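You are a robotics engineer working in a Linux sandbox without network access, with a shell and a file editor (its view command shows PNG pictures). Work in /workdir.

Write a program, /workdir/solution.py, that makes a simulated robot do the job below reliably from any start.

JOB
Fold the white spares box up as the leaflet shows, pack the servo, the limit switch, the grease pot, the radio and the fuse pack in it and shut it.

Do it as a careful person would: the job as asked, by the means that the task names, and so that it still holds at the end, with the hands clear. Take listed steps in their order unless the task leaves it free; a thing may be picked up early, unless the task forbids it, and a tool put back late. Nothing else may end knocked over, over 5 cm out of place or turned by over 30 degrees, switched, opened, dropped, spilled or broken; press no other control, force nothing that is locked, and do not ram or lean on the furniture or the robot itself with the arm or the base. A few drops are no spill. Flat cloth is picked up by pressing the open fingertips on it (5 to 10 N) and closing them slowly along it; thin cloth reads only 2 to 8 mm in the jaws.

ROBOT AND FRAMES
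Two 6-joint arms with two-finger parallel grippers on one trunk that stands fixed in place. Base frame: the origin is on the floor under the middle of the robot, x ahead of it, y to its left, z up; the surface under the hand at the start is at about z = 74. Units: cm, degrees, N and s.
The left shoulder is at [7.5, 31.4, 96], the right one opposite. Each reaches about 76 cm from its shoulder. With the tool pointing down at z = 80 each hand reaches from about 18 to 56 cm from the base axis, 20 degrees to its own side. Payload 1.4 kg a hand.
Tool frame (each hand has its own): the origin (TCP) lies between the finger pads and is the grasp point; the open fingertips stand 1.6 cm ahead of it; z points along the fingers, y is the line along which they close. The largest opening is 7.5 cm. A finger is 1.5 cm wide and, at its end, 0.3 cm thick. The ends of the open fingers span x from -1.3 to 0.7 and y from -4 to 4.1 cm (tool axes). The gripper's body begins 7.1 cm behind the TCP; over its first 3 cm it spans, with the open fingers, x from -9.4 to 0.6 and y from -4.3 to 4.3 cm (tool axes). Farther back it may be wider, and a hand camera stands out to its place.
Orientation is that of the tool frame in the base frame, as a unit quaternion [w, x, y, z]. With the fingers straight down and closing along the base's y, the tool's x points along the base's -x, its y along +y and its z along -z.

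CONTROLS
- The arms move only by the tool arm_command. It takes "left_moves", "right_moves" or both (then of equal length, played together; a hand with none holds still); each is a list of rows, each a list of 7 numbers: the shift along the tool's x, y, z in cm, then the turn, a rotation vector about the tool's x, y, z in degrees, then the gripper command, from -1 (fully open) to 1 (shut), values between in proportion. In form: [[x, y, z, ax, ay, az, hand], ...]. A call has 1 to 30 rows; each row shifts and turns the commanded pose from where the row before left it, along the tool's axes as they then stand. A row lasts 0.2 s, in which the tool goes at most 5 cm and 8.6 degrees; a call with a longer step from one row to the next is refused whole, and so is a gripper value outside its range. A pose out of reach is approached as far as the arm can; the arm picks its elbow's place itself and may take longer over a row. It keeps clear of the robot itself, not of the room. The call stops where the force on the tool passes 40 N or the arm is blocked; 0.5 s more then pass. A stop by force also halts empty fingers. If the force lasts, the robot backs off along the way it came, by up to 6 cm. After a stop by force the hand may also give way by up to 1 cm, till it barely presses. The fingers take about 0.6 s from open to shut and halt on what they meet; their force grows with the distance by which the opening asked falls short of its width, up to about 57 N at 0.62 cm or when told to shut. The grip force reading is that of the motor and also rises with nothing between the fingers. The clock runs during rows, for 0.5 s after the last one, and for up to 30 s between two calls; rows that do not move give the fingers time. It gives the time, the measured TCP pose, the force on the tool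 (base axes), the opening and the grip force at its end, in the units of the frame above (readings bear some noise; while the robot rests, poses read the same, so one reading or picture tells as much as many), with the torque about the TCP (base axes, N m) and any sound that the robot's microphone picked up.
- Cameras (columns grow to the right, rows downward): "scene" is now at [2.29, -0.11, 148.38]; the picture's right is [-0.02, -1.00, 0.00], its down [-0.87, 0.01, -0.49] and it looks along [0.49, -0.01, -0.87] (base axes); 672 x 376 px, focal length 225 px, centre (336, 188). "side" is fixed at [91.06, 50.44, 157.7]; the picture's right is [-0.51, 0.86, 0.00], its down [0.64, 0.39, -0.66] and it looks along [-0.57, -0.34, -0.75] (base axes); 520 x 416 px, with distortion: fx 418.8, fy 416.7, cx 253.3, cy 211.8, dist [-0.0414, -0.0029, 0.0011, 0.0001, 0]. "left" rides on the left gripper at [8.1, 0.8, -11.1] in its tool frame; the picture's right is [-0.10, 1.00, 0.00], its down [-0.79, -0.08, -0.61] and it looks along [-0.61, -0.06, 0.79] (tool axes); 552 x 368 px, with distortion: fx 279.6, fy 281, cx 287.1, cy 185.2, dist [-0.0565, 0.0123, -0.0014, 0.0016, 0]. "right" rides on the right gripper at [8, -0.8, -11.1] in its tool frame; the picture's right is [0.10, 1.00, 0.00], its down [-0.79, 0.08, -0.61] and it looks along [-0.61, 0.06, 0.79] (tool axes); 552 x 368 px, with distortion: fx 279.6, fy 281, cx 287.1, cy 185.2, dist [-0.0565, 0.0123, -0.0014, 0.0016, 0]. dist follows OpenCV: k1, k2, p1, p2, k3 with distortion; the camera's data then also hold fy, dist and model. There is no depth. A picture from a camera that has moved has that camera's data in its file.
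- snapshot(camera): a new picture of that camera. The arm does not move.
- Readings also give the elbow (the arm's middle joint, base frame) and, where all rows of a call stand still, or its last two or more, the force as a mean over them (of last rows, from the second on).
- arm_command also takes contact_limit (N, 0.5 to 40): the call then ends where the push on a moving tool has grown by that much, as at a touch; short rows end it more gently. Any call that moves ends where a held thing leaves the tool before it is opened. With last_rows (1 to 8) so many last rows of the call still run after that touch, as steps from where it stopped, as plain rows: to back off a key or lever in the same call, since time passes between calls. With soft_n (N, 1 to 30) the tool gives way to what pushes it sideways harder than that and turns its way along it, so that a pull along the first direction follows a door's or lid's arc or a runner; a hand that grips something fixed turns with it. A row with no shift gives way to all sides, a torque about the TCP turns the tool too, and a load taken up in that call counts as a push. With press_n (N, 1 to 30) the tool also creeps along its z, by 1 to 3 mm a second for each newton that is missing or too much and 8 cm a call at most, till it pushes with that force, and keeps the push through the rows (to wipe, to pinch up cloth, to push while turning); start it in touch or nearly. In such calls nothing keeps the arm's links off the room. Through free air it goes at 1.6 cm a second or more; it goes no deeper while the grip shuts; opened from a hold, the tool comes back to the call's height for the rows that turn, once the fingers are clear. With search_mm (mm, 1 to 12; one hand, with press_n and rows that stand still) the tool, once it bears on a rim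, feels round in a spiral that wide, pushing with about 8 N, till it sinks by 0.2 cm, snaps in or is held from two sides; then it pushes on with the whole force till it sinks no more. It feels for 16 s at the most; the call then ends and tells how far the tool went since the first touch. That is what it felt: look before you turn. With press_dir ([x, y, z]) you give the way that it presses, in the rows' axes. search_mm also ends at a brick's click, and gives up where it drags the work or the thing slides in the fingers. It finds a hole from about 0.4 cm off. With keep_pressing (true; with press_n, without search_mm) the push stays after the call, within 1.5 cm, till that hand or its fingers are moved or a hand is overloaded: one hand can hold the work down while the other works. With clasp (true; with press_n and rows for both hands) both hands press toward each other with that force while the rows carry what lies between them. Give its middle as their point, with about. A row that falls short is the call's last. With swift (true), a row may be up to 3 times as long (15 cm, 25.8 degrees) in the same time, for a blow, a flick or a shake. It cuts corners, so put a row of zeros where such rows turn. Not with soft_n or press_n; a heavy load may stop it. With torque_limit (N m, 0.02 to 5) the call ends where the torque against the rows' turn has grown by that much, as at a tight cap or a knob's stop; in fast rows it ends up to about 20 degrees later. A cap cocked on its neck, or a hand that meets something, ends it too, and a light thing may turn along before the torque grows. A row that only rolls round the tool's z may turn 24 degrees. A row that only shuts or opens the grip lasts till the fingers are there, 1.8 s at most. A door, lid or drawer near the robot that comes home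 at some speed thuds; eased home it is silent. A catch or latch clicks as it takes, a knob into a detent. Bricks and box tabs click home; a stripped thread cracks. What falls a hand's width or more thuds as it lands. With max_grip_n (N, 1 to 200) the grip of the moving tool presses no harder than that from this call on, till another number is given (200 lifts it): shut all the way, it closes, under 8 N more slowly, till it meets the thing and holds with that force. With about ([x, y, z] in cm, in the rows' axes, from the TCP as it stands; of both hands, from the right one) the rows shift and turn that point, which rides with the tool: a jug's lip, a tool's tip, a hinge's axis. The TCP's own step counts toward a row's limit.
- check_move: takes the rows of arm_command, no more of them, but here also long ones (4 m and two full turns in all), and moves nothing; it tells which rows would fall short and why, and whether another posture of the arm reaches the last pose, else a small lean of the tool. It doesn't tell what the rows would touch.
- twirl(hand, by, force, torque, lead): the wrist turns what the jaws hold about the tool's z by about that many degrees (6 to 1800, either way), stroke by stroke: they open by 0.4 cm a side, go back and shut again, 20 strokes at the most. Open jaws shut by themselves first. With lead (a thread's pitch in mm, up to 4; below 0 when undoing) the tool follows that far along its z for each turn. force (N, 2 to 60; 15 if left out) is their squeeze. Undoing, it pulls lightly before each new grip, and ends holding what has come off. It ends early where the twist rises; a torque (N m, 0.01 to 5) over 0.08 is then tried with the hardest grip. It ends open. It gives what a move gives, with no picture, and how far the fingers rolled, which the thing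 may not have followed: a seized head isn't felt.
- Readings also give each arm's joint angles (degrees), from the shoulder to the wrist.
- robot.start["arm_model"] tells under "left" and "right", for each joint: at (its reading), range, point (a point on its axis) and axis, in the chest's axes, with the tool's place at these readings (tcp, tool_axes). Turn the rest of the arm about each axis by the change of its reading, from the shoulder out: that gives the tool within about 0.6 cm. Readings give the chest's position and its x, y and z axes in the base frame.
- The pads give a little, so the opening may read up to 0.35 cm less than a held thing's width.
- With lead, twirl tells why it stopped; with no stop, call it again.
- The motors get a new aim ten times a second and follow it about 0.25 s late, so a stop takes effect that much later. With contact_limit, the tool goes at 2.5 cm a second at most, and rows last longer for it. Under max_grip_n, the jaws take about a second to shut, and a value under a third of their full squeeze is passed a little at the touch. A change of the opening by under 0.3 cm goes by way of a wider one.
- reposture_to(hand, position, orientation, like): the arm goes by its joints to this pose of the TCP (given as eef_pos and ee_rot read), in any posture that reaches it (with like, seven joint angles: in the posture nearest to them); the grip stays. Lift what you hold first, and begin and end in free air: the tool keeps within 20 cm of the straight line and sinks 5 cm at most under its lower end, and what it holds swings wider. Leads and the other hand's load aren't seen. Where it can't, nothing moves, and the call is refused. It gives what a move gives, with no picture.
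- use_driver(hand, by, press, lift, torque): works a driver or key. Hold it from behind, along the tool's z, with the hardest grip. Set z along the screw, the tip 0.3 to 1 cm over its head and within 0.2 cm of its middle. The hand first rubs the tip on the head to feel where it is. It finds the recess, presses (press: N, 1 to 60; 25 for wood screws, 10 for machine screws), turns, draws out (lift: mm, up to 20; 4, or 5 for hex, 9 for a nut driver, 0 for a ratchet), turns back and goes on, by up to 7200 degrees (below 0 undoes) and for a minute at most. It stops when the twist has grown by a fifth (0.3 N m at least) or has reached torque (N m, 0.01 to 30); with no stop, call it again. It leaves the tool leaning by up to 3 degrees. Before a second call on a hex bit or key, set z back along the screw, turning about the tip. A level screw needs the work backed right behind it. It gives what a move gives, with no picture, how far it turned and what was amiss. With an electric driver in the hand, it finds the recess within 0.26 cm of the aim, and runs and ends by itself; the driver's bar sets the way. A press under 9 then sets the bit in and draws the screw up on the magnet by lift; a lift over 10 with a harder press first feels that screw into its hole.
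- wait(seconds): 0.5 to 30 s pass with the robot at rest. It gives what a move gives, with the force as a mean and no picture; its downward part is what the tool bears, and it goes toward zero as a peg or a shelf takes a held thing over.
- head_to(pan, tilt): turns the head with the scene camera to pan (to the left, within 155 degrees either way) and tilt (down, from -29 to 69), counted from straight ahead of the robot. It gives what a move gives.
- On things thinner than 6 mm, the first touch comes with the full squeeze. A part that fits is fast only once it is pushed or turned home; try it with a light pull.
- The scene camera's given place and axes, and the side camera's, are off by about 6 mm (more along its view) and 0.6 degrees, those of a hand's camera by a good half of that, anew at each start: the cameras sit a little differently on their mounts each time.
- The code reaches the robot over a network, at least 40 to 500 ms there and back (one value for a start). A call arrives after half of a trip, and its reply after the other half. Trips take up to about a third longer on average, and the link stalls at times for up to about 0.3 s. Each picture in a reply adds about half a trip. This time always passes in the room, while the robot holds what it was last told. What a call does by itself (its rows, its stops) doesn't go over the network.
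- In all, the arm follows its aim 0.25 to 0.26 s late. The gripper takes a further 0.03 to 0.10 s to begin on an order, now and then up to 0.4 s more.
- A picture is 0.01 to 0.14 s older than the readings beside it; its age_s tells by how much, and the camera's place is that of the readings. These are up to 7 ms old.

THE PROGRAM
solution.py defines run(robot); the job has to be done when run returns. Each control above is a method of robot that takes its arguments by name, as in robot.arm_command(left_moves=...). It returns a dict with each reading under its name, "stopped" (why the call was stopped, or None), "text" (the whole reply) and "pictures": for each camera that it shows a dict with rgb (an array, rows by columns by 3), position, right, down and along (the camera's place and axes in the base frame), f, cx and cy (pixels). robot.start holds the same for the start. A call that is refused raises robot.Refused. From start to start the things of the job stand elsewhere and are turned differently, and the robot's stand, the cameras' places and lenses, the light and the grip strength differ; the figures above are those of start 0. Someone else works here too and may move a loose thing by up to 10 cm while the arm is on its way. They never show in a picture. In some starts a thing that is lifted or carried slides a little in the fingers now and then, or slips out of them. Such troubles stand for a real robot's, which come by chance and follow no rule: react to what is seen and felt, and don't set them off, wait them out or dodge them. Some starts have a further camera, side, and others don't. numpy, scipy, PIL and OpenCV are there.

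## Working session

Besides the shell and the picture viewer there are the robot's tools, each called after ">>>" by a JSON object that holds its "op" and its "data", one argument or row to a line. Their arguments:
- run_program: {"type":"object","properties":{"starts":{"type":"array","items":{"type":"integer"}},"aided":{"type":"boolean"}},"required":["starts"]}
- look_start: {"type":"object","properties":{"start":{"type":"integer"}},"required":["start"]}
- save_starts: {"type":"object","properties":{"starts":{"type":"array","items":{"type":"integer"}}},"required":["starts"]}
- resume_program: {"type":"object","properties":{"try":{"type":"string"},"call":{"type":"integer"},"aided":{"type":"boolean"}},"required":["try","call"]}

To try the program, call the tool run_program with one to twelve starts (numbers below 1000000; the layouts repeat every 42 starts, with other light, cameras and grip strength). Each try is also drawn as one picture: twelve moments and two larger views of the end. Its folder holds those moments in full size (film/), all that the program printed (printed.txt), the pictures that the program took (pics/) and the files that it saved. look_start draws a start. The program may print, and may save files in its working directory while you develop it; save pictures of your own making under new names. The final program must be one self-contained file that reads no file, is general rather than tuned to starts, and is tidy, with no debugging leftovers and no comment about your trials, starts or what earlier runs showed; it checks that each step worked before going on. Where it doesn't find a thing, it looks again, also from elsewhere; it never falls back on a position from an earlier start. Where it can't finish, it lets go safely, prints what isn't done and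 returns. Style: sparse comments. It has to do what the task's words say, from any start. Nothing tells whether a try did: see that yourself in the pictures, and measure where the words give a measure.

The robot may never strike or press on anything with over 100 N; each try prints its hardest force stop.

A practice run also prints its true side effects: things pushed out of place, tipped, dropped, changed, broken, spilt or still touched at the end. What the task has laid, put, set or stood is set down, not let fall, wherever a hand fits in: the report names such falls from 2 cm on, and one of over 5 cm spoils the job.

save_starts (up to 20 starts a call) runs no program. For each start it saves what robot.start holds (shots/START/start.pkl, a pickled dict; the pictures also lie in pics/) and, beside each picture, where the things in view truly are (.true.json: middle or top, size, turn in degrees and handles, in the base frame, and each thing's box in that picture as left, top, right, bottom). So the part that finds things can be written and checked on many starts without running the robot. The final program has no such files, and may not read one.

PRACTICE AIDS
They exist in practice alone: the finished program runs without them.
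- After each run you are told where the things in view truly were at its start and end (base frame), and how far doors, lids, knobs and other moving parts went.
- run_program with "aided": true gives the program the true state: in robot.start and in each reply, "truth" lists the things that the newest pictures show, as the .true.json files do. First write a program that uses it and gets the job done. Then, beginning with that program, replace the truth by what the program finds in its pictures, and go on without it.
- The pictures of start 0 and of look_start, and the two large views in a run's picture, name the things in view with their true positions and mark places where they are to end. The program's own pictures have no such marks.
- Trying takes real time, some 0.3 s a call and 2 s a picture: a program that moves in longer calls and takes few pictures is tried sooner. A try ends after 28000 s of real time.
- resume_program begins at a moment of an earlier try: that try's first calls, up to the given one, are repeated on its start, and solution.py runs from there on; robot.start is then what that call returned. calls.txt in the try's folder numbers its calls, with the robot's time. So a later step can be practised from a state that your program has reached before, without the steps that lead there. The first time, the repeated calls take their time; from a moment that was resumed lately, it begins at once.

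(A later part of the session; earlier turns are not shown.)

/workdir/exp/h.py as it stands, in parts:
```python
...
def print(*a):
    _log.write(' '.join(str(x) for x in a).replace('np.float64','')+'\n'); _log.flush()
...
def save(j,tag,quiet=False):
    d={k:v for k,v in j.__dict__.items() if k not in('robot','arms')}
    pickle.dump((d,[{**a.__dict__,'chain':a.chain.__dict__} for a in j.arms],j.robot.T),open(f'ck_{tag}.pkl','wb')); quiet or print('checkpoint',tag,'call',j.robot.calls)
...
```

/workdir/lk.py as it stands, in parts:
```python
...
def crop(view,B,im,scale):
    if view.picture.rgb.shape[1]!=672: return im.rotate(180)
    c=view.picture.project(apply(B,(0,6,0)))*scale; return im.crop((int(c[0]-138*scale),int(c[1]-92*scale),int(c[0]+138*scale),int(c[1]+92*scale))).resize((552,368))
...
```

```bash
cd /workdir && python3 - <<'E'
from PIL import Image
d='runs/081_start1018/'
import glob
fs=[d+'pics/880_scene.png',d+'pics/909_scene.png',d+'pics/952_scene.png']
print(sorted(glob.glob(d+'film/*')))
ims=[Image.open(f).crop((260,120,440,270)).resize((630,525),Image.LANCZOS) for f in fs]
W=Image.new('RGB',(630*3,525))
for i,m in enumerate(ims): W.paste(m,(630*i,0))
W.save('v/a.png')
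E
ls runs/081_start1018/pics | grep -c side; cat src/track.py
```

```text
['runs/081_start1018/film/00_0s.png', 'runs/081_start1018/film/01_135s.png', 'runs/081_start1018/film/02_313s.png', 'runs/081_start1018/film/03_563s.png', 'runs/081_start1018/film/04_837s.png', 'runs/081_start1018/film/05_1140s.png', 'runs/081_start1018/film/06_1286s.png', 'runs/081_start1018/film/07_1507s.png', 'runs/081_start1018/film/08_1623s.png', 'runs/081_start1018/film/09_1790s.png', 'runs/081_start1018/film/10_1886s.png', 'runs/081_start1018/film/11_1996s.png']
2


class View:
    """A picture, prepared for laying the box's outline on it. doubt is that of its pose, in degrees and cm."""

    def __init__(self, picture, doubt):
        self.picture, self.doubt = picture, doubt
        rgb = picture.rgb.astype(np.float32)
        grey = 0.5 * rgb.min(2) + 0.5 * rgb.mean(2)
        self.grey = cv2.GaussianBlur(grey, (0, 0), 0.7) / max(np.percentile(grey, 98), 60)
        dark = cv2.morphologyEx((self.grey < 0.36).astype(np.uint8), cv2.MORPH_OPEN, np.ones((9, 9)))
        self.covered = cv2.dilate(dark, np.ones((5, 5))).astype(np.float32)
        for ball in picture.balls:
            depth = apply(inv(picture.T), ball[:3])[2]
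            if depth > 12:
                centre = np.clip(picture.project(ball[:3]), -2000, 2000).astype(int)
                cv2.circle(self.covered, tuple(map(int, centre)), int(picture.K[0, 0] * ball[3] / depth), 1.0, -1)

    def features(self, C, angles, among=None):
        return Features(self, C, angles, among)


class Features:
    """The rim points that should show from the camera pose C (box frame), and how they lie in the picture."""

    def __init__(self, view, C, angles, among):
        self.view, picture = view, view.picture
        poses = panel_poses(angles)
        eye = C[:3, 3]
        height = np.einsum('ni,ni->n', eye - poses[:, :3, 3], poses[:, :3, 2]) - CARD / 2
        face = np.sign(height)
        T = poses[RIM_PANEL]
        sight = eye - np.einsum('nij,nj->ni', T[:, :3, :3], RIM_PLACE) - T[:, :3, 3]
        far = np.linalg.norm(sight, axis=1)
        out = np.einsum('nij,nj->ni', T[:, :3, :3], RIM_OUT)
        grazed = np.abs(height[RIM_PANEL]) < 0.1 * far
        shaded = face[RIM_PANEL] * T[:, 2, 2] < 0.6
        flute = (grazed | shaded) & (RIM_BEYOND < 0) & ((out * sight).sum(1) > 0.4 * far)
        place = RIM_PLACE + np.outer(face[RIM_PANEL] * ~flute, (0, 0, CARD / 2))
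        X = np.einsum('nij,nj->ni', T[:, :3, :3], place) + T[:, :3, 3]
        fold = np.einsum('ni,ni->n', T[:, :3, 2], poses[RIM_BEYOND][:, :3, 2])
        edge = (RIM_BEYOND < 0) | (face[RIM_PANEL] != face[RIM_BEYOND]) & (fold < 0.8)
        line = ~edge & (fold > 0.97) & (RIM_BEYOND > RIM_PANEL) & (face[RIM_PANEL] > 0)
        keep = ((edge | line) & ~grazed | flute) & (apply(inv(C), X)[:, 2] > 0.45 * far)
        if among is not None:
            keep &= np.isin(RIM_PANEL, [NAMES.index(n) for n in among])
        uv = picture.project(X, C)
        h, w = view.grey.shape
        k = np.flatnonzero(keep & (uv > 3).all(1) & (uv < (w - 4, h - 4)).all(1))
        k = k[~hidden(X[k], RIM_PANEL[k], eye, poses)]
        self.panel, self.place, self.X, self.uv, self.line = RIM_PANEL[k], place[k], X[k], uv[k], line[k]
        self.flute, self.shaded, self.scale = flute[k], shaded[k], picture.K[0, 0] / far[k]
        t = picture.project(self.X + 0.05 * np.cross(out[k], T[k, :3, 2]), C) - self.uv
        n = np.c_[-t[:, 1], t[:, 0]] / (np.linalg.norm(t, axis=1)[:, None] + 1e-9)
        self.normal = n * np.where(((picture.project(self.X + 0.05 * out[k], C) - self.uv) * n).sum(1) < 0, -1, 1)[:, None]

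    def response(self, offsets):
        """How much each point looks like its edge or crease, at offsets along the normal; nan where covered."""
        if len(self.uv) == 0:
            return np.zeros((0, len(offsets)))

        def sample(image, Q, outside):
            return cv2.remap(image, Q.astype(np.float32), None, cv2.INTER_LINEAR, borderValue=outside)

        Q = self.uv[:, None] + offsets[None, :, None] * self.normal[:, None]
        step = np.select([self.line, self.flute], [np.clip(0.35 * self.scale, 1.5, 6), 0.14 * self.scale + 1.2], 1.3)
        inner, middle, outer = (sample(self.view.grey, Q + s * (self.normal * step[:, None])[:, None], np.nan) for s in (-1, 0, 1))
        e = np.select([self.line[:, None], self.flute[:, None], self.shaded[:, None]],
                      [3 * (np.minimum(inner, outer) - middle), 0.8 * (inner + outer - 2 * middle), np.abs(inner - outer)],
                      inner - outer)
        bright = np.where((self.flute | self.shaded)[:, None], np.maximum(inner, outer), inner) > 0.42
        return np.where(sample(self.view.covered, Q, 1.0) > 0, np.nan, np.where(bright, e, 0))

    def evidence(self, slack=2.0):
        e = self.response(np.linspace(-slack, slack, 5))
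        return float((np.clip(e[~np.isnan(e).any(1)].max(1) / 0.12, 0, 1) - 0.35).sum()) if len(e) else 0.0

    def match(self, reach):
        """Keeps the points that have an edge within reach pixels, and notes where it is."""
        offsets = np.arange(-reach, reach + 0.1, 0.5)
        e = self.response(offsets)
        seen = ~np.isnan(e[:, len(offsets) // 2])
        self.expected = np.bincount(self.panel[seen & ~self.line], minlength=len(NAMES))
        e = np.nan_to_num(e)
        j = (np.minimum(e, 0.4) * (1 - 0.5 * np.abs(offsets) / reach)).argmax(1)
        for _ in range(3):
            j = np.clip(j, 1, len(offsets) - 2)
            around = np.take_along_axis(e, j[:, None] + np.arange(-1, 2), 1)
            middle, j = j, j + around.argmax(1) - 1
        bend = np.minimum(around[:, 0] + around[:, 2] - 2 * around[:, 1], -1e-6)
        offset = offsets[middle] + 0.5 * np.clip((around[:, 0] - around[:, 2]) / (2 * bend), -1, 1)
        ok = seen & (around[:, 1] > 0.05) & (j == middle)
        self.goal = (self.uv + offset[:, None] * self.normal)[ok]
        self.weight = (np.clip(around[:, 1] / 0.2, 0.3, 1) * np.where(self.line, 0.5, 1))[ok]
        self.panel, self.place, self.normal, self.line = self.panel[ok], self.place[ok], self.normal[ok], self.line[ok]
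        return self

    def misses(self, C, poses):
        T = poses[self.panel]
        X = np.einsum('nij,nj->ni', T[:, :3, :3], self.place) + T[:, :3, 3]
        return ((self.view.picture.project(X, C) - self.goal) * self.normal).sum(1)


class Fit:
    """The box laid on some views: its pose B, its hinge angles, and how well they agree.

    doubts gives, for the hinges that may change, by how many degrees; slide the same in cm for the box.
    """

    def __init__(self, views, B, angles, doubts=None, slide=2.0, reaches=(8, 5, 3, 3), among=None):
        self.views, free = views, list(doubts or {})
        sigma = np.r_[0.3, 0.3, 3 * slide, slide, slide, 0.05, [doubts[n] for n in free],
                      np.repeat([d for v in views for d in v.doubt], 3)]

        def state(x):
            cameras = [v.picture.T @ nudge(e) for v, e in zip(views, x[6 + len(free):].reshape(-1, 6))]
            return B @ nudge(x), {**angles, **{n: angles[n] + d for n, d in zip(free, x[6:])}}, cameras

        def misses(x):
            B1, angles1, cameras = state(x)
            poses = panel_poses(angles1)
            return np.concatenate([f.misses(inv(B1) @ C, poses) for f, C in zip(found, cameras)] + [2 * x / sigma])

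        x = np.zeros(len(sigma))
        for reach in reaches:
            B1, angles1, cameras = state(x)
            found = [v.features(inv(B1) @ C, angles1, among).match(reach) for v, C in zip(views, cameras)]
            weight = np.concatenate([f.weight for f in found])
            n = len(weight)
            r = r0 = misses(x)
            J = np.array([(misses(x + 0.01 * d) - r0) / 0.01 for d in np.eye(len(x))]).T
            for width in np.geomspace(reach, max(0.25 * reach, 0.8), 5):
                w = np.r_[weight / (1 + (r[:n] / width) ** 2) ** 2, np.ones(len(x))]
                H = J.T @ (J * w[:, None])
                step = -np.linalg.solve(H, J.T @ (w * r0))
                r = r0 + J @ step
            x = x + step
        self.B, self.angles, self.cameras = state(x)
        self.covariance = 4 * np.linalg.inv(H)
        self.spread = dict(zip(free, np.sqrt(np.diag(self.covariance))[6:]))
        good = (np.abs(r[:n]) < 1.3) & ~np.concatenate([f.line for f in found])
        self.good = np.bincount(np.concatenate([f.panel for f in found])[good], minlength=len(NAMES))
        self.expected = sum(f.expected for f in found)
        self.merit = self.good.sum() - 0.35 * self.expected.sum()

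    def share(self, names=NAMES, least=30):
        k = [NAMES.index(n) for n in names]
        return self.good[k].sum() / max(self.expected[k].sum(), least)

    def worth(self, changed):
        """The merit, less what the moved panels leave unexplained and what they stand beyond their range."""
        k = [NAMES.index(n) for n in NAMES if any(n in family(name) for name in changed)]
        beyond = sum(max(self.angles[name] - high - 2, 0) for name, (_, high) in changed.items())
        return self.merit - 0.6 * (self.expected - self.good)[k].sum() - 6 * beyond


def best_offsets(views, B, angles, moves, steps, among=None, count=3):
    """Tries every sum of three small moves of the box, each times its steps; returns the best poses."""
    grid = np.stack(np.meshgrid(*steps, indexing='ij'), -1)
    total = np.zeros(grid.shape[:3])
    for view in views:
        f = view.features(inv(B) @ view.picture.T, angles, among)
        if len(f.uv) < 8:
            continue
        J = np.array([((view.picture.project(apply(m(0.1) @ B, f.X)) - f.uv) * f.normal).sum(1) / 0.1 for m in moves])
        reach = int(min(np.abs(J).T.dot([np.abs(s).max() for s in steps]).max(), 120)) + 2
        e = np.nan_to_num(f.response(np.arange(-reach, reach + 1.0)))
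        e = ndimage.maximum_filter1d(np.clip(e / 0.2, 0, 1), 5, axis=1) * np.where(f.line, 0.3, 1)[:, None]
        for i, layer in enumerate(grid):
            at = np.clip(np.rint(layer @ J).astype(int) + reach, 0, 2 * reach)
            total[i] += e[np.arange(len(e)), at].sum(-1)
    peaks = sorted(map(tuple, np.argwhere(total == ndimage.maximum_filter(total, 5))), key=lambda p: -total[p])
    return [moves[0](grid[p][0]) @ moves[1](grid[p][1]) @ moves[2](grid[p][2]) @ B for p in peaks[:count]]


def slid_poses(views, B, angles, cm, degrees, among):
    moves = [lambda d: shift(d, 0, 0), lambda d: shift(0, d, 0), lambda d: turn_about(B[:3, 3], (0, 0, d))]
    steps = np.linspace(-cm, cm, 21)
    return best_offsets(views, B, angles, moves, [steps, steps, np.linspace(-degrees, degrees, 15)], among)


def likely_angles(views, B, angles, ranges, count=4):
    """The sets of angles that the views bear out best, within the ranges of a hinge or of two in a row."""
    among = family(next(iter(ranges)))
    steps = [np.arange(low, high + 1, 2.0 if len(ranges) == 1 else 5.0) for low, high in ranges.values()]
    tried = [{**angles, **dict(zip(ranges, values))} for values in itertools.product(*steps)]
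    merit = [sum(v.features(inv(B) @ v.picture.T, a, among).evidence(1 + len(ranges)) for v in views) for a in tried]
    merit = ndimage.gaussian_filter(np.reshape(merit, [len(s) for s in steps]), 0.7 / len(ranges))
    peaks = np.flatnonzero(merit == ndimage.maximum_filter(merit, 3))
    return [tried[i] for i in peaks[np.argsort(-merit.ravel()[peaks])][:count]]
```

View /workdir/v/a.png

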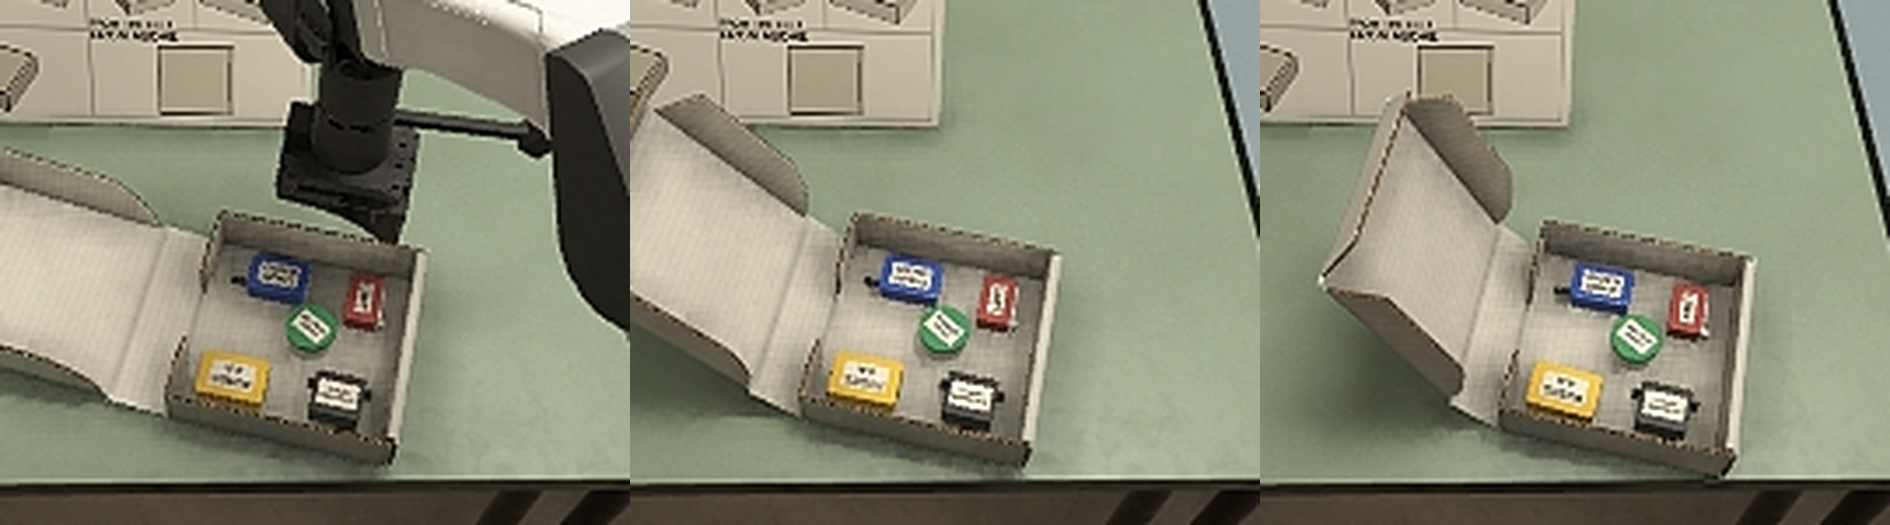

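```bash
cd /workdir && python3 - <<'E'
from PIL import Image, ImageDraw
import glob,os
d='runs/081_start1018/'
fs=sorted(glob.glob(d+'pics/*_scene.png'))
print([os.path.basename(f)[:3] for f in fs])
fs=[f for f in fs if 520<int(os.path.basename(f)[:3])<830]
fs=fs[:16]
W=Image.new('RGB',(4*480,4*300))
for i,f in enumerate(fs):
    m=Image.open(f).crop((190,120,430,270)).resize((480,300),Image.LANCZOS); ImageDraw.Draw(m).text((3,3),os.path.basename(f),fill='red'); W.paste(m,(480*(i%4),300*(i//4)))
W.save('v/a.png')
E
sed -n 1,215p src/folds.py
```

```text
['000', '006', '050', '051', '052', '053', '054', '055', '056', '078', '099', '122', '143', '163', '184', '207', '228', '247', '266', '268', '278', '296', '315', '337', '339', '350', '362', '374', '396', '419', '478', '518', '534', '553', '572', '591', '608', '627', '644', '662', '683', '705', '721', '737', '747', '757', '767', '777', '787', '798', '812', '824', '834', '844', '870', '880', '909', '952']


LEVEL = -2.5  # the roll that puts one fingertip on the card and the other on the table
TOED = -5.0  # the same, with the tip on the table sure to touch
GRIPPED = 0.12  # shut jaws read wider than this with card between them
SPOTS = {'side': (-6, 0, 6), 'wing': (-2, 0, 2), 'flap': (-4, 0, 4), 'roll': (-2, 0, 2), 'fron': (-3, 0, 3)}


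def crease_frames(name, angles):
    """Hinge frames at the places along a flap where a hand may work."""
    return [hinge_frame(name, angles) @ shift(0, y + {'wing+': 1.2, 'wing-': -1.2}.get(name, 0), 0) for y in SPOTS[name[:4]]]


def about_crease(H, degrees):
    """The turn that folds the panel of this hinge frame on by so many degrees."""
    return turn_about(apply(H, (0, 0, CARD / 2)), -H[:3, 1] * degrees)


def jaw_pose(frame, inner, outer, y, side, pitch):
    """The pose and opening that put the two fingertips at these (x, z) of a frame."""
    (a, b), (c, d) = inner, outer
    return hand_pose(frame, ((a + c) / 2, y, (b + d) / 2), side, bearing(d - b, c - a), pitch), float(np.hypot(c - a, d - b))


def rolled(way, anchor, roll, width):
    """The hand's pose in the box frame with one fingertip on the card, anchor cm inside the crease."""
    return hand_pose(way.H, (-anchor, 0, CARD), way.side, roll, way.pitch, at=TIP - vec(0, way.side * width / 2, 0))


def tip_loads(way, outer):
    """The push of each fingertip, when the one outside the flap bears this share."""
    return vec(1 - outer, outer)[::way.side] * way.force


def sweeping_ways(name, angles):
    """One fingertip bears on the card inside a flap, while the hand rolls about it and the other one lifts the flap."""
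    length, angle = panel_length(name), np.clip(angles[name], 0, 90)
    outer = length * cos(angle) + 0.4 + 0.7 * sin(angle)
    anchor = 1.25 if name == 'roll' else min(7.4 - outer, length + 1.3)
    tops = (43,) if name == 'roll' else (29,) if angle < 8 else (42, 33) if angle < 50 else (35,)
    ways = []
    for H, side, pitch, top in itertools.product(crease_frames(name, angles), (1, -1), (-12, 0, 12, 24), tops):
        way = Way(abs(pitch) / (5 if angle < 8 else 12) + (tops[0] - top) / 4, [], 6.0, family(name), apply(H, (-anchor, 0, 0)),
                  H=H, side=side, pitch=pitch, top=top, anchor=anchor, span=anchor + outer, length=length, angle=angle, roll=0)
        start = rolled(way, anchor, 0, way.span)
        way.poses = np.array([shift(0, 0, length * sin(angle) + 2) @ start, start, rolled(way, anchor, top / 2, way.span - 1),
                              rolled(way, anchor, top, 4)])
        if name == 'roll':
            way.touches = way.touches + ['front ear+', 'front ear-']
            way.cost += abs(H[0, 3]) + 3 * (pitch < 10) - abs(pitch) / 8
        ways.append(way)
    return ways


def ear_ways(arm, name, angles, most):
    """The jaws take an ear from above and turn it in. To reach farther, they may hold its wall upright meanwhile."""
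    H, wall, ways = hinge_frame(name), PANELS[name][0], []
    up, out = H[:3, 1] * np.sign(H[0, 1] * H[0, 3]), H[:3, 0]
    edge_on = pose(np.array([np.cross(out, up), out, up]).T, apply(H, (0, 0, CARD / 2)))
    turns = np.r_[np.linspace(angles[name], most, 12), np.linspace(0.9 * most, 0.58 * most, 4)]
    for first, last in ((min(angles[wall] + 5, 90),) * 2, (92, 88)):
        walls = np.interp(turns - angles[name], (0, 40), (first, last))
        ears = np.array([panel_poses({wall: a, name: b})[NAMES.index(name)] for a, b in zip(walls, turns)])
        for side, pitch in itertools.product((1, -1), (-15, 0, 12, 24, 33)):
            path = ears @ hand_pose(edge_on, (0, 3.9, 0.8) if side > 0 else (0, 3.2, 0.5), side, 0, pitch)
            entry = shift(np.sign(H[0, 3]) * 3.8 * (cos(angles[wall]) - cos(first)), 0, 0) @ path[0]
            ways.append(Way(abs(pitch) / 12 + (first == 92), [shift(0, 0, 3) @ entry, entry, *path[:12:2], path[11]], 2.5,
                            [name, wall], only=arm, path=path))
    return ways


def drawing_ways(angles, move):
    """The hand takes a wall that stands, leaning it in so that its fold is kept; or else it bears on the floor."""
    ways = []
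    for name in standing_walls(angles):
        for H, side, pitch in itertools.product(crease_frames(name, angles), (1, -1), (-12, 0, 12, 24, 33)):
            T = about_crease(H, angles[name] - 90) @ hand_pose(H, (0, 0, 2.8), side, np.clip(90 - angles[name], 0, 7), pitch)
            lifted = [shift(0, 0, 3) @ T, move @ shift(0, 0, 4.5) @ T]
            ways.append(Way(abs(pitch) / 12, [T, move @ T] + lifted, 3.0, [name], fixed=[0, 2], bend=20))
    for u, v, twist, pitch in itertools.product((-4, 0, 4), (1, 5), range(0, 360, 30), (0, 15, 28)) if not ways else ():
        T = hand_pose(np.eye(4), (u, v, CARD), 1, 0, pitch, twist)
        ways.append(Way(pitch / 12 + abs(u) / 4, [T, move @ T, shift(0, 0, 3) @ T], 7.5, fixed=[0, 2]))
    return ways


def holding_ways(arm, end, depths):
    """Shut jaws bear on the card at these distances from one end of the floor, leaning away from it."""
    H = hinge_frame(end)
    ways = []
    for x, y, side, pitch in itertools.product(depths, (-3, 0, 3), (1, -1), (0, 14, 26)):
        T = hand_pose(H, (-x, y, CARD), side, 26, pitch)
        ways.append(Way(pitch / 12 + abs(y) / 6 + (max(depths) - x) / 2, [T, shift(0, 0, 7) @ T], 0.0, only=arm, bears=T[:3, 3]))
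    return ways


def seating_ways(arm):
    """Shut jaws bear on the top of the front wall, and leave the room over the box free."""
    ways = []
    for twist, pitch in itertools.product(range(0, 360, 30), (0, 12, 24)):
        T = hand_pose(np.eye(4), (0, -8.85, 5.2), 1, 0, pitch, twist)
        if apply(T, hand_points(0.0))[:, 1].max() < -2:
            ways.append(Way(pitch / 24 + abs(sin(twist)), [T, shift(0, 0, 7) @ T], 0.0, NAMES, only=arm, bears=T[:3, 3]))
    return ways


def carried(grip, start, front, lean):
    """Where a hand that took the upright roll-over at one angle of the front wall goes, for another one and a lean inward."""
    inner = NAMES.index('inner')
    before, after = (panel_poses({'front': f, 'roll': 90 + tilt - f})[inner] for f, tilt in ((start, 0), (front, lean)))
    return after @ inv(before) @ grip


def lifting_ways(arm, angles):
    """The jaws take the roll-over, crease it by leaning inward, and draw the front wall up by it."""
    start, ways = max(angles['front'], 0), []
    rise = shift(0, WALL * (1 - cos(start)), WALL * sin(start))
    for H, side, pitch, lean in itertools.product(rise @ np.array(crease_frames('roll', {})), (1, -1), (-12, 0, 12, 24), (42, 34)):
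        poses = [hand_pose(H, tip, side, 0, pitch) for tip in ((2.5, 0, 0.4), (2.5, 0, 3.5), (0, 0, 2.7))]
        poses += [carried(poses[2], start, front, lean) for front in (0, 45, 85)]
        ways.append(Way(abs(pitch) / 12 + (42 - lean) / 4, poses + [poses[4] @ shift(0, 0, -4)], 3.0,
                        family('front') + ['front ear+', 'front ear-'], only=arm, H=H, side=side, pitch=pitch, lean=lean))
    return ways


def tucking_tips():
    """The (x, z) of the fingertip that folds the roll-over down, and of the one that backs the front wall.

    The wall is set nearly upright first, and leans out a little till the roll-over has passed over the ears.
    """
    tips = [((8, 7.2), (9, 7.2)), ((0.6, 7.5), (6.4, 3.4)), ((-0.7, 8), (3, 4.1)), ((-2.4, 8.3), (0.9, 4.4))]
    for a in range(62, 173, 10):
        x, z, radius = (np.interp(a, (62, 115, 170), values) for values in ((0.8, 0.9, -0.45), (5.7, 5.6, 5.45), (3.75, 3.5, 3.3)))
        inner = x - radius * sin(a) + 0.15 * cos(a), z + radius * cos(a) + 0.15 * sin(a)
        tips.append((inner, (0.3 + 0.7 * max(x, 0), np.clip(inner[1] - 0.3, 2.2, 3.9))))
    return tips


def tucking_ways(arm):
    """The jaws fold the roll-over down near one end; then the hand leans along the wall and its body bears on the top."""
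    H = hinge_frame('front')
    ways = []
    for side, pitch in itertools.product((1, -1), (-24, -12, 0, 12, 24)):
        path = [jaw_pose(H, *tips, 4.5 * side, side, pitch) for tips in tucking_tips()]
        seat = hand_pose(H, (-0.35, 4.5 * side, 3.3), side, 0, -30)
        shove = [hand_pose(H, (x, 4.5 * side, 4.3), side, -40, pitch) for x in (7, 0)]
        poses = [path[k][0] for k in (0, 1, 2, 3, 8, -1)] + [seat, shift(0, 0, 3) @ path[0][0], shift(0, 0, 5) @ seat]
        ways.append(Way(abs(pitch) / 12, poses, 4.2, NAMES, vec(0, -4, 0), only=arm, fixed=[0, 1], path=path, seat=seat,
                        shove=np.array(shove)))
    return ways


class Folder(Planner):
    def hover(self, arm, goal, width):
        """Takes a hand to the goal over the top of the box, after taking the other one out of the way."""
        other = self.other(arm)
        if not (other.busy or self.parked(other)):
            self.park(other)
        self.travel({arm: goal}, self.height(), width)

    def approach(self, arm, goal, above, width, **options):
        self.hover(arm, shift(0, 0, above) @ goal, width)
        self.go(arm, goal, speed=4, **options)
        self.settle(arm)

    def lift_off(self, arm, cm):
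        """Takes the load off a hand that bears down, and raises it."""
        rows = self.track(arm, [shift(0, 0, 0.02 * arm.load.sum()) @ arm.goal], 10, rest=2, load=(0, 0))
        arm.load = np.zeros(2)
        self.play({arm: rows + self.track(arm, [shift(0, 0, cm + 0.5) @ arm.goal], 10)[1:]}, max_grip_n=200)

    def slide_box(self, goal):
        """Draws the box over the table, as far toward the goal as one hand reaches."""
        for share in (1, 0.6, 0.3):
            end = blend(self.B, goal, share)
            ways = drawing_ways(self.angles, inv(self.B) @ end)
            way = self.best([w for w in ways if w.clear(self.angles)])
            if way:
                break
        else:
            raise Trouble('the box could not be moved')
        arm, start = way.arm, self.B @ way.poses[0]
        if way.touches:
            self.approach(arm, start, 3, 3.0)
            self.jaws(arm, 0, rest=4, max_grip_n=200)
        else:
            self.approach(arm, shift(0, 0, 0.4) @ start, 1.5, OPEN)
            self.press(arm, (4, 4), 0.4)
        touch, move = arm.now, end @ inv(self.B)
        self.go(arm, move @ arm.goal, speed=5)
        miss = (move @ touch - arm.now)[:3, 3]
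        self.go(arm, shift(miss[0], miss[1], 0) @ arm.goal, speed=3)
        moved = arm.now @ inv(touch) @ self.B
        self.B = planar(*moved[:2, 3], yaw_of(moved), TABLE)
        if way.touches:
            self.let_go(arm)
        else:
            arm.goal = shift(*(arm.now[:2, 3] - arm.goal[:2, 3]), 0) @ arm.goal
            self.lift_off(arm, 5)
        self.look(arm, slide=2.5)

    def set_down(self, way):
        """Puts the fingertips on either side of a flap's edge and bears down. Tells whether that went well."""
        arm, flat = way.arm, way.angle < 8
        roll = TOED if flat else LEVEL
        start = self.B @ rolled(way, way.anchor, roll, way.span)
        self.approach(arm, shift(0, 0, 0.45) @ start, way.length * sin(way.angle) + 1.2, way.span)
        if flat:
            self.press(arm, (4.5, 4.5), 0.45)
            self.go(arm, (arm.goal @ shift(0, -0.55 * way.side, 0), way.span - 1.2), rest=3, max_grip_n=20)
            way.anchor = np.clip(arm.width - way.length * cos(way.angle), way.anchor - 0.7, way.anchor)
        stopped = self.press(arm, 0.88 * tip_loads(way, 0.4)) if flat else self.press(arm, 0.62 * tip_loads(way, 0), 0.45)
        way.sunk = way.level = (self.B @ rolled(way, way.anchor, roll, arm.width) - arm.goal)[2, 3]
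        way.origin = 0.0
        way.origin = self.inside(way) - way.anchor
        return not stopped
```

View /workdir/v/a.png

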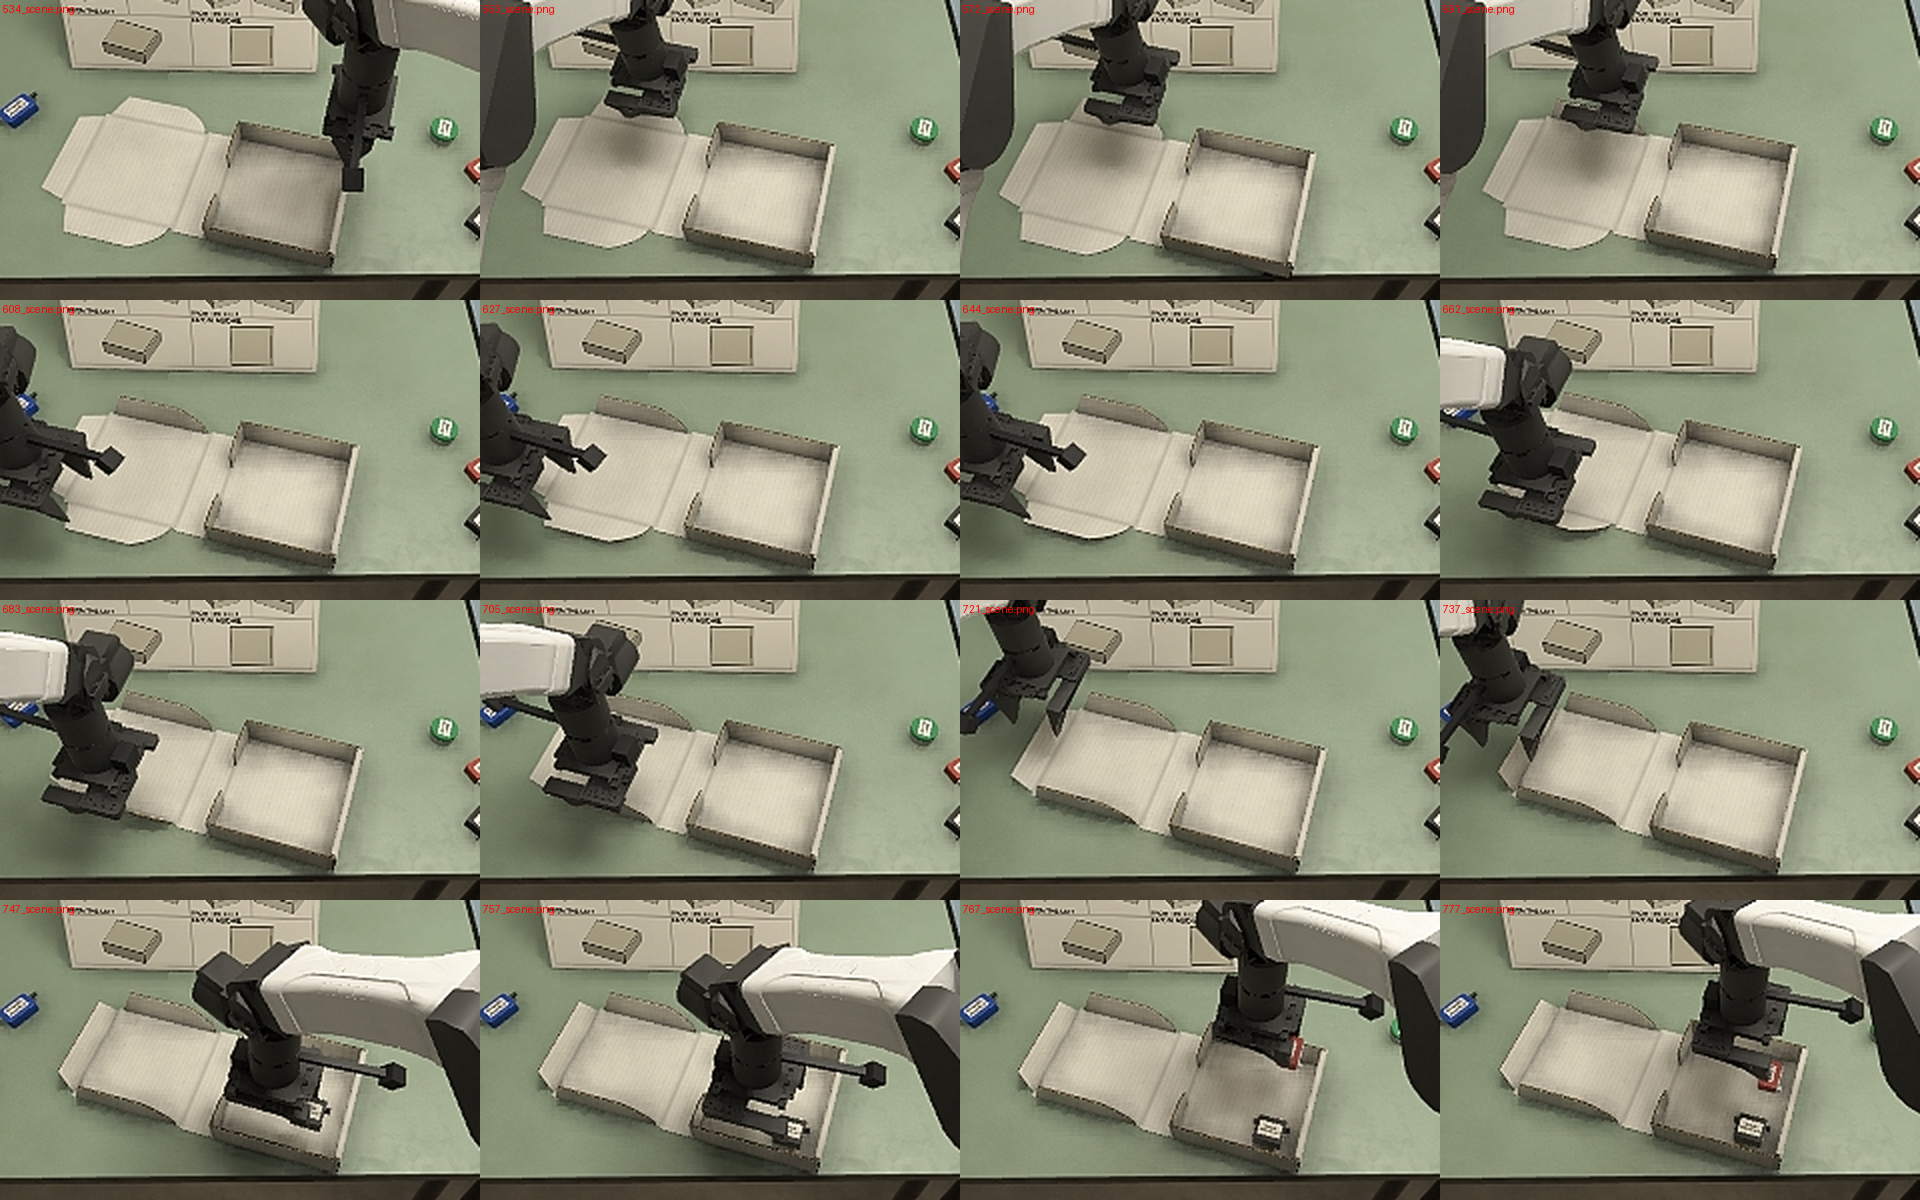

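```bash
cd /workdir && cat > sq.py <<'E'
import sys,glob,os
from PIL import Image, ImageDraw
d='runs/'+sys.argv[1]+'/'; a,b=int(sys.argv[2]),int(sys.argv[3]); cam=sys.argv[4] if len(sys.argv)>4 else 'scene'
box=tuple(map(int,sys.argv[5].split(','))) if len(sys.argv)>5 else (190,110,470,285)
fs=[f for f in sorted(glob.glob(d+'pics/*.png'),key=lambda f:int(os.path.basename(f).split('_')[0])) if a<=int(os.path.basename(f).split('_')[0])<=b and (cam=='all' or cam in f or cam=='hand' and ('left' in f or 'right' in f))]
print([os.path.basename(f)[:-4] for f in fs])
if len(fs)>20: fs=[fs[round(i*(len(fs)-1)/19)] for i in range(20)]
W=Image.new('RGB',(4*400,250*((len(fs)+3)//4)))
for i,f in enumerate(fs):
    m=Image.open(f); m=(m.crop(box) if 'scene' in f else m).resize((400,250),Image.LANCZOS); ImageDraw.Draw(m).text((3,3),os.path.basename(f),fill='red'); W.paste(m,(400*(i%4),250*(i//4)))
W.save('v/a.png')
E
python3 sq.py 081_start1017 50 1000; cat src/plan.py; cat src/parts.py | sed -n 1,90p
```

```text
['050_scene', '051_scene', '052_scene', '053_scene', '054_scene', '055_scene', '056_scene', '076_scene', '095_scene', '114_scene', '137_scene', '156_scene', '176_scene', '195_scene', '213_scene', '234_scene', '236_scene', '257_scene', '259_scene', '281_scene', '283_scene', '302_scene', '323_scene', '325_scene', '335_scene', '354_scene', '374_scene', '392_scene', '415_scene', '417_scene', '440_scene', '442_scene', '443_scene', '454_scene', '457_scene', '468_scene', '511_scene', '526_scene', '545_scene', '563_scene', '580_scene', '583_scene', '594_scene', '619_scene', '641_scene', '663_scene', '665_scene', '683_scene', '699_scene', '716_scene', '734_scene', '750_scene', '767_scene', '786_scene', '808_scene', '824_scene', '841_scene', '860_scene', '882_scene', '901_scene', '920_scene',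 '926_scene']


BENT = 33  # an arm whose elbow is straighter than this presses and holds its height poorly


class Way:
    """One way to do a step: the hand's key poses in the box frame, what it costs and how it is carried out."""

    def __init__(self, cost, poses, width, touches=(), bears=None, **details):
        self.cost, self.poses, self.width, self.touches, self.bears = cost, np.array(poses), width, touches, bears
        self.arm = self.only = None
        self.fixed, self.margin, self.bend = slice(None), 0.7, BENT
        self.__dict__.update(details)

    def clearance(self, angles):
        """How near the hand comes to the table and to the panels that it isn't meant to touch."""
        cloud, finger = hand_cloud(self.width)
        P = spread(self.poses[self.fixed], cloud)
        least = P[:, ~finger, 2].min()
        for name, T, hull in zip(NAMES, panel_poses(angles), HULLS):
            if T[2, 2] < 0.995 or apply(T, vec(*hull[0], 0))[2] > 1:
                Q = apply(inv(T), P[:, ~finger] if name in self.touches else P)
                out = np.maximum(np.r_[hull.min(0), 0] - Q, Q - np.r_[hull.max(0), CARD])
                least = min(least, np.linalg.norm(np.maximum(out, 0), axis=-1).min())
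        return least

    def clear(self, angles):
        return self.clearance(angles) > self.margin


def swept(start, goal, rim):
    """The points of the card's rim all along a slide."""
    step = np.r_[(goal - start)[:2, 3], wrap(yaw_of(goal) - yaw_of(start))]
    return spread(np.array([planar(*(np.r_[start[:2, 3], yaw_of(start)] + s * step), TABLE) for s in np.arange(1, 9) / 8]), rim)


def standing_walls(angles):
    return [name for name in ('side+', 'side-') if angles[name] > 50]


class Planner(Bench):
    """Chooses among the ways to do a step, and shifts the box where none is in reach."""

    def __init__(self, robot):
        super().__init__(robot)
        self.loose = {}
        self.bounds = None
        self.inset = 6.5  # how far the middle of the floor stays from the table's edge

    def claim_space(self):
        """The box may be moved within the span of the blank and the parts, but no farther from the robot."""
        P = apply(self.B, footprint({}))
        ys = np.r_[P[:, 1], [T[1, 3] for T in self.loose.values()]]
        self.bounds = (vec(15, ys.min() - 1), vec(P[:, 0].max() + 1.5, ys.max() + 1))

    def part_gap(self, P, but=()):
        return gap_to({name: T for name, T in self.loose.items() if name not in but}, P)

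    def costs(self, ways, boxes, margin):
        """The cost of each way with each arm at each pose of the box; infinite where it can't be done."""
        table = np.full((len(boxes), len(ways), 2), np.inf)
        for j, way in enumerate(ways):
            poses = boxes[:, None] @ way.poses
            fine = self.part_gap(spread(poses, hand_points(way.width)), way.touches).min(1) > 0.6
            if way.bears is not None:
                fine &= spread(boxes, way.bears[None])[:, 0, 0] > self.edge + margin / 2
            for k, arm in enumerate(self.arms):
                if way.only in (None, arm):
                    room = arm.room(poses, way.width, way.bend).min(1)
                    table[:, j, k] = np.where(fine & (room > margin), way.cost + 0.3 * np.maximum(12 - room, 0), np.inf)
        return table

    def places(self):
        """Poses to which the box can be slid, nearest first, with the cost of going there."""
        turns = np.arange(-60, 61, 6) if standing_walls(self.angles) else [0]
        steps = np.array(list(itertools.product(np.arange(-14, 9, 2), np.arange(-21, 22, 3), turns)))
        cost = np.linalg.norm(steps * vec(1, 0.8, 0.35), axis=1)
        x, y, yaw = self.B[0, 3], self.B[1, 3], yaw_of(self.B)
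        rim = footprint(self.angles)
        start = self.part_gap(apply(self.B, rim))
        for i in np.argsort(cost)[1:]:
            goal = planar(*(vec(x, y, yaw) + steps[i]), TABLE)
            P = apply(goal, rim)[:, :2]
            supported = goal[0, 3] > self.edge + self.inset and P[:, 0].mean() > self.edge + 4.5
            if supported and (P > self.bounds[0]).all() and (P < self.bounds[1]).all():
                overhang = max(0, self.edge + 10 - goal[0, 3])
                yield goal, cost[i] + overhang + 8 * max(0, min(start, 1) - self.part_gap(swept(self.B, goal, rim)).min())

    def better_place(self, steps):
        """The cost of sliding the box to where all these steps can be done, and that pose; None if there is none."""
        best, least = None, np.inf
        places = self.places()
        while True:
            batch = list(itertools.islice(places, 60))
            if not batch or min(cost for _, cost in batch) > least:
                return least, best
            boxes = np.array([B for B, _ in batch])
            total = sum(self.costs(ways, boxes, 6).min((1, 2)) for ways in steps) + [cost for _, cost in batch]
            if total.min() < least:
                best, least = boxes[total.argmin()], total.min()

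    def best(self, ways):
        """The best of the ways with the box where it is, or None."""
        table = self.costs(ways, self.B[None], 3)[0]
        if not np.isfinite(table).any():
            return None
        j, k = np.unravel_index(table.argmin(), table.shape)
        ways[j].arm = self.arms[k]
        return ways[j]

    def easiest(self, options):
        """The key of those steps that are in reach, or else of those for which the box has to move least."""
        options = {key: [[w for w in step if w.clear(self.angles)] for step in steps] for key, steps in options.items()}
        ready = [key for key, steps in options.items() if all(map(self.best, steps))]
        return ready[0] if ready else min(options, key=lambda key: self.better_place(options[key])[0] if all(options[key]) else np.inf)

    def choose(self, *steps, later=()):
        """The best way for each step. If the box has to move for them, it is put where the later steps can be done too."""
        steps, later = ([[w for w in step if w.clear(self.angles)] for step in s] for s in (steps, later))
        later = [step for step in later if step]
        for _ in range(8 if all(steps) else 0):
            best = [self.best(ways) for ways in steps]
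            if all(best) and self.B[0, 3] > self.edge + self.inset - 1.5:
                return best if len(best) > 1 else best[0]
            goals = (self.better_place(steps + later[:n])[1] for n in range(len(later), -1, -1))
            goal = next((B for B in goals if B is not None), None)
            if goal is not None:
                self.slide_box(goal)
            elif self.inset > 4:
                self.inset = 4
            elif any(way.bend for way in itertools.chain(*steps)):
                for way in itertools.chain(*steps):
                    way.bend = 0
            else:
                break
        raise Trouble('no way was found to reach the box')


POT = 'grease pot'
PARTS = {  # the body's length, width and height; its label; its length and width with all that sticks out
    'servo': ((4.0, 3.6, 2.0), (3.3, 2.1), (5.4, 4.6)),
    'limit switch': ((4.2, 2.6, 1.8), (3.0, 1.4), (4.2, 4.4)),
    POT: ((4.2, 4.2, 2.4), (2.8, 1.9), (4.2, 4.2)),
    'radio': ((4.8, 3.4, 2.0), (3.5, 2.2), (8.4, 3.4)),
    'fuse pack': ((5.4, 3.6, 2.2), (3.6, 2.3), (5.4, 3.6))}


def outline(name):
    """Points round a part, in its own frame."""
    turns = np.arange(0, 360, 7.5)
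    P = np.c_[cos(turns), sin(turns), 0 * turns]
    return (P if name == POT else P / np.abs(P).max(1)[:, None]) * (*PARTS[name][2], 0) / 2


def gap_to(parts, P):
    """How far each set of points stays from the parts that lie at these poses."""
    gap = np.full(P.shape[:-2], 9.0)
    for name, T in parts.items():
        Q = np.abs(apply(inv(T), P))
        across = np.hypot(Q[..., 0], Q[..., 1]) - 2.1 if name == POT else (Q[..., :2] - vec(*PARTS[name][2]) / 2).max(-1)
        gap = np.minimum(gap, np.maximum(across, Q[..., 2] - PARTS[name][0][2]).min(-1))
    return gap


def ramp(x, zero, one):
    return np.clip((x - zero) / (one - zero), 0, 1).astype(np.float32)


def table_colour(picture):
    rgb = picture.rgb[::4, ::4].reshape(-1, 3) + 8.0
    green = np.log(rgb[:, 1] ** 2 / rgb[:, 0] / rgb[:, 2])
    usable = (rgb[:, 1] > 80) & (green < 0.55)
    return np.median(rgb[usable & (green >= np.percentile(green[usable], 95) - 0.07)], axis=0)


def evidence(name, image, table, step):
    """For each point of an image, how much it has of the part's colour, of a label's white and of the table."""
    tone = np.log((image + 8) / table).astype(np.float32)
    n = int(1 / step)
    around = ndimage.percentile_filter(tone.max(-1)[::n, ::n], 60, size=11).clip(-0.6, 0.1)
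    tone -= cv2.resize(around, image.shape[1::-1])[..., None]
    red, blue, level = tone[..., 0] - tone[..., 1], tone[..., 2] - tone[..., 1], tone.max(-1)
    colour = {'radio': ramp(blue, 0.25, 0.5) * ramp(red, 0.35, 0.2),
              'fuse pack': ramp(blue, -0.1, -0.45) * ramp(red, -0.05, 0.08) * ramp(red, 0.7, 0.5),
              'servo': ramp(level, -0.05, -0.5) * ramp(np.hypot(red - 0.1, blue - 0.15), 0.4, 0.25),
              'limit switch': ramp(red, 0.2, 0.5) * ramp(blue, -0.4, -0.2),
              POT: ramp(red, -0.03, -0.3) * ramp(blue, 0.25, 0.1)}[name]
    white = ramp(tone.min(-1), -0.25, 0.1) * ramp(np.hypot(red - 0.1, blue - 0.1), 0.45, 0.25)
    if name == 'servo':
        white *= np.maximum(ramp(red, 0.01, 0.05) * ramp(red + blue, 0.05, 0.12), ramp(image.max(-1), 225, 245) * ramp(level, 0.05, 0.2))
    return colour, white, ramp(np.hypot(red, blue), 0.15, 0.09) * ramp(level, -0.55, -0.35)


def part_zones(name, yaw, step):
    """Weights for the means over a part's label, the rim of its top, a band round it and the ground farther off."""
    (length, width, _), label, _ = PARTS[name]
    x, y = np.mgrid[-int(5.5 / step):int(5.5 / step) + 1, -int(5.5 / step):int(5.5 / step) + 1] * step
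    u, v = np.abs(x * cos(yaw) + y * sin(yaw)), np.abs(y * cos(yaw) - x * sin(yaw))
    off_label = np.maximum(u - label[0] / 2, v - label[1] / 2)
    off_body = np.hypot(u, v) - length / 2 if length == width else np.maximum(u - length / 2, v - width / 2)
    on_label, on_body = ramp(off_label, step / 2, -step / 2), ramp(off_body, step / 2, -step / 2)
    zones = on_label, on_body - on_label, ramp(off_body, 1, 0.8) - on_body, ramp(off_body, 1.6, 1.8) * ramp(off_body, 3, 2.8)
    return [zone / zone.sum() for zone in zones]


def sight_part(picture, name, around, reach, step, apart_from=()):
    """How much the likeliest thing within reach of a point looks like the part, and its pose."""
    xs, ys = (c + np.arange(-reach - 4, reach + 4, step) for c in around[:2])
    image, seen = picture.from_above(xs, ys, around[2] + PARTS[name][0][2])
    colour, white, ground = (e * seen for e in evidence(name, image, table_colour(picture), step))
    allowed = np.hypot(xs[:, None] - around[0], ys - around[1]) < reach
    for x, y in apart_from:
        allowed &= np.hypot(xs[:, None] - x, ys - y) > 4
    if reach > 20:
        allowed = allowed * ramp(cv2.filter2D(ground, -1, part_zones(name, 0, step)[3]), 0, 0.5)
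    found = []
    for yaw in np.arange(0, 180, 50 * step if reach > 20 else 4):
        label, rim, band, _ = part_zones(name, yaw, step)
        own, pale = cv2.filter2D(colour, -1, rim - (label + band) / 2), cv2.filter2D(white, -1, label - rim)
        merit = allowed * (own + np.minimum(pale, own) - (0.13 + 2 * np.maximum(0.25 - pale, 0)) * (name == 'servo'))
        i, j = np.unravel_index(merit.argmax(), merit.shape)
        found.append((float(merit[i, j]), xs[i], ys[j], yaw))
    merit, x, y, yaw = max(found)
    return merit, planar(x, y, yaw, around[2])
```

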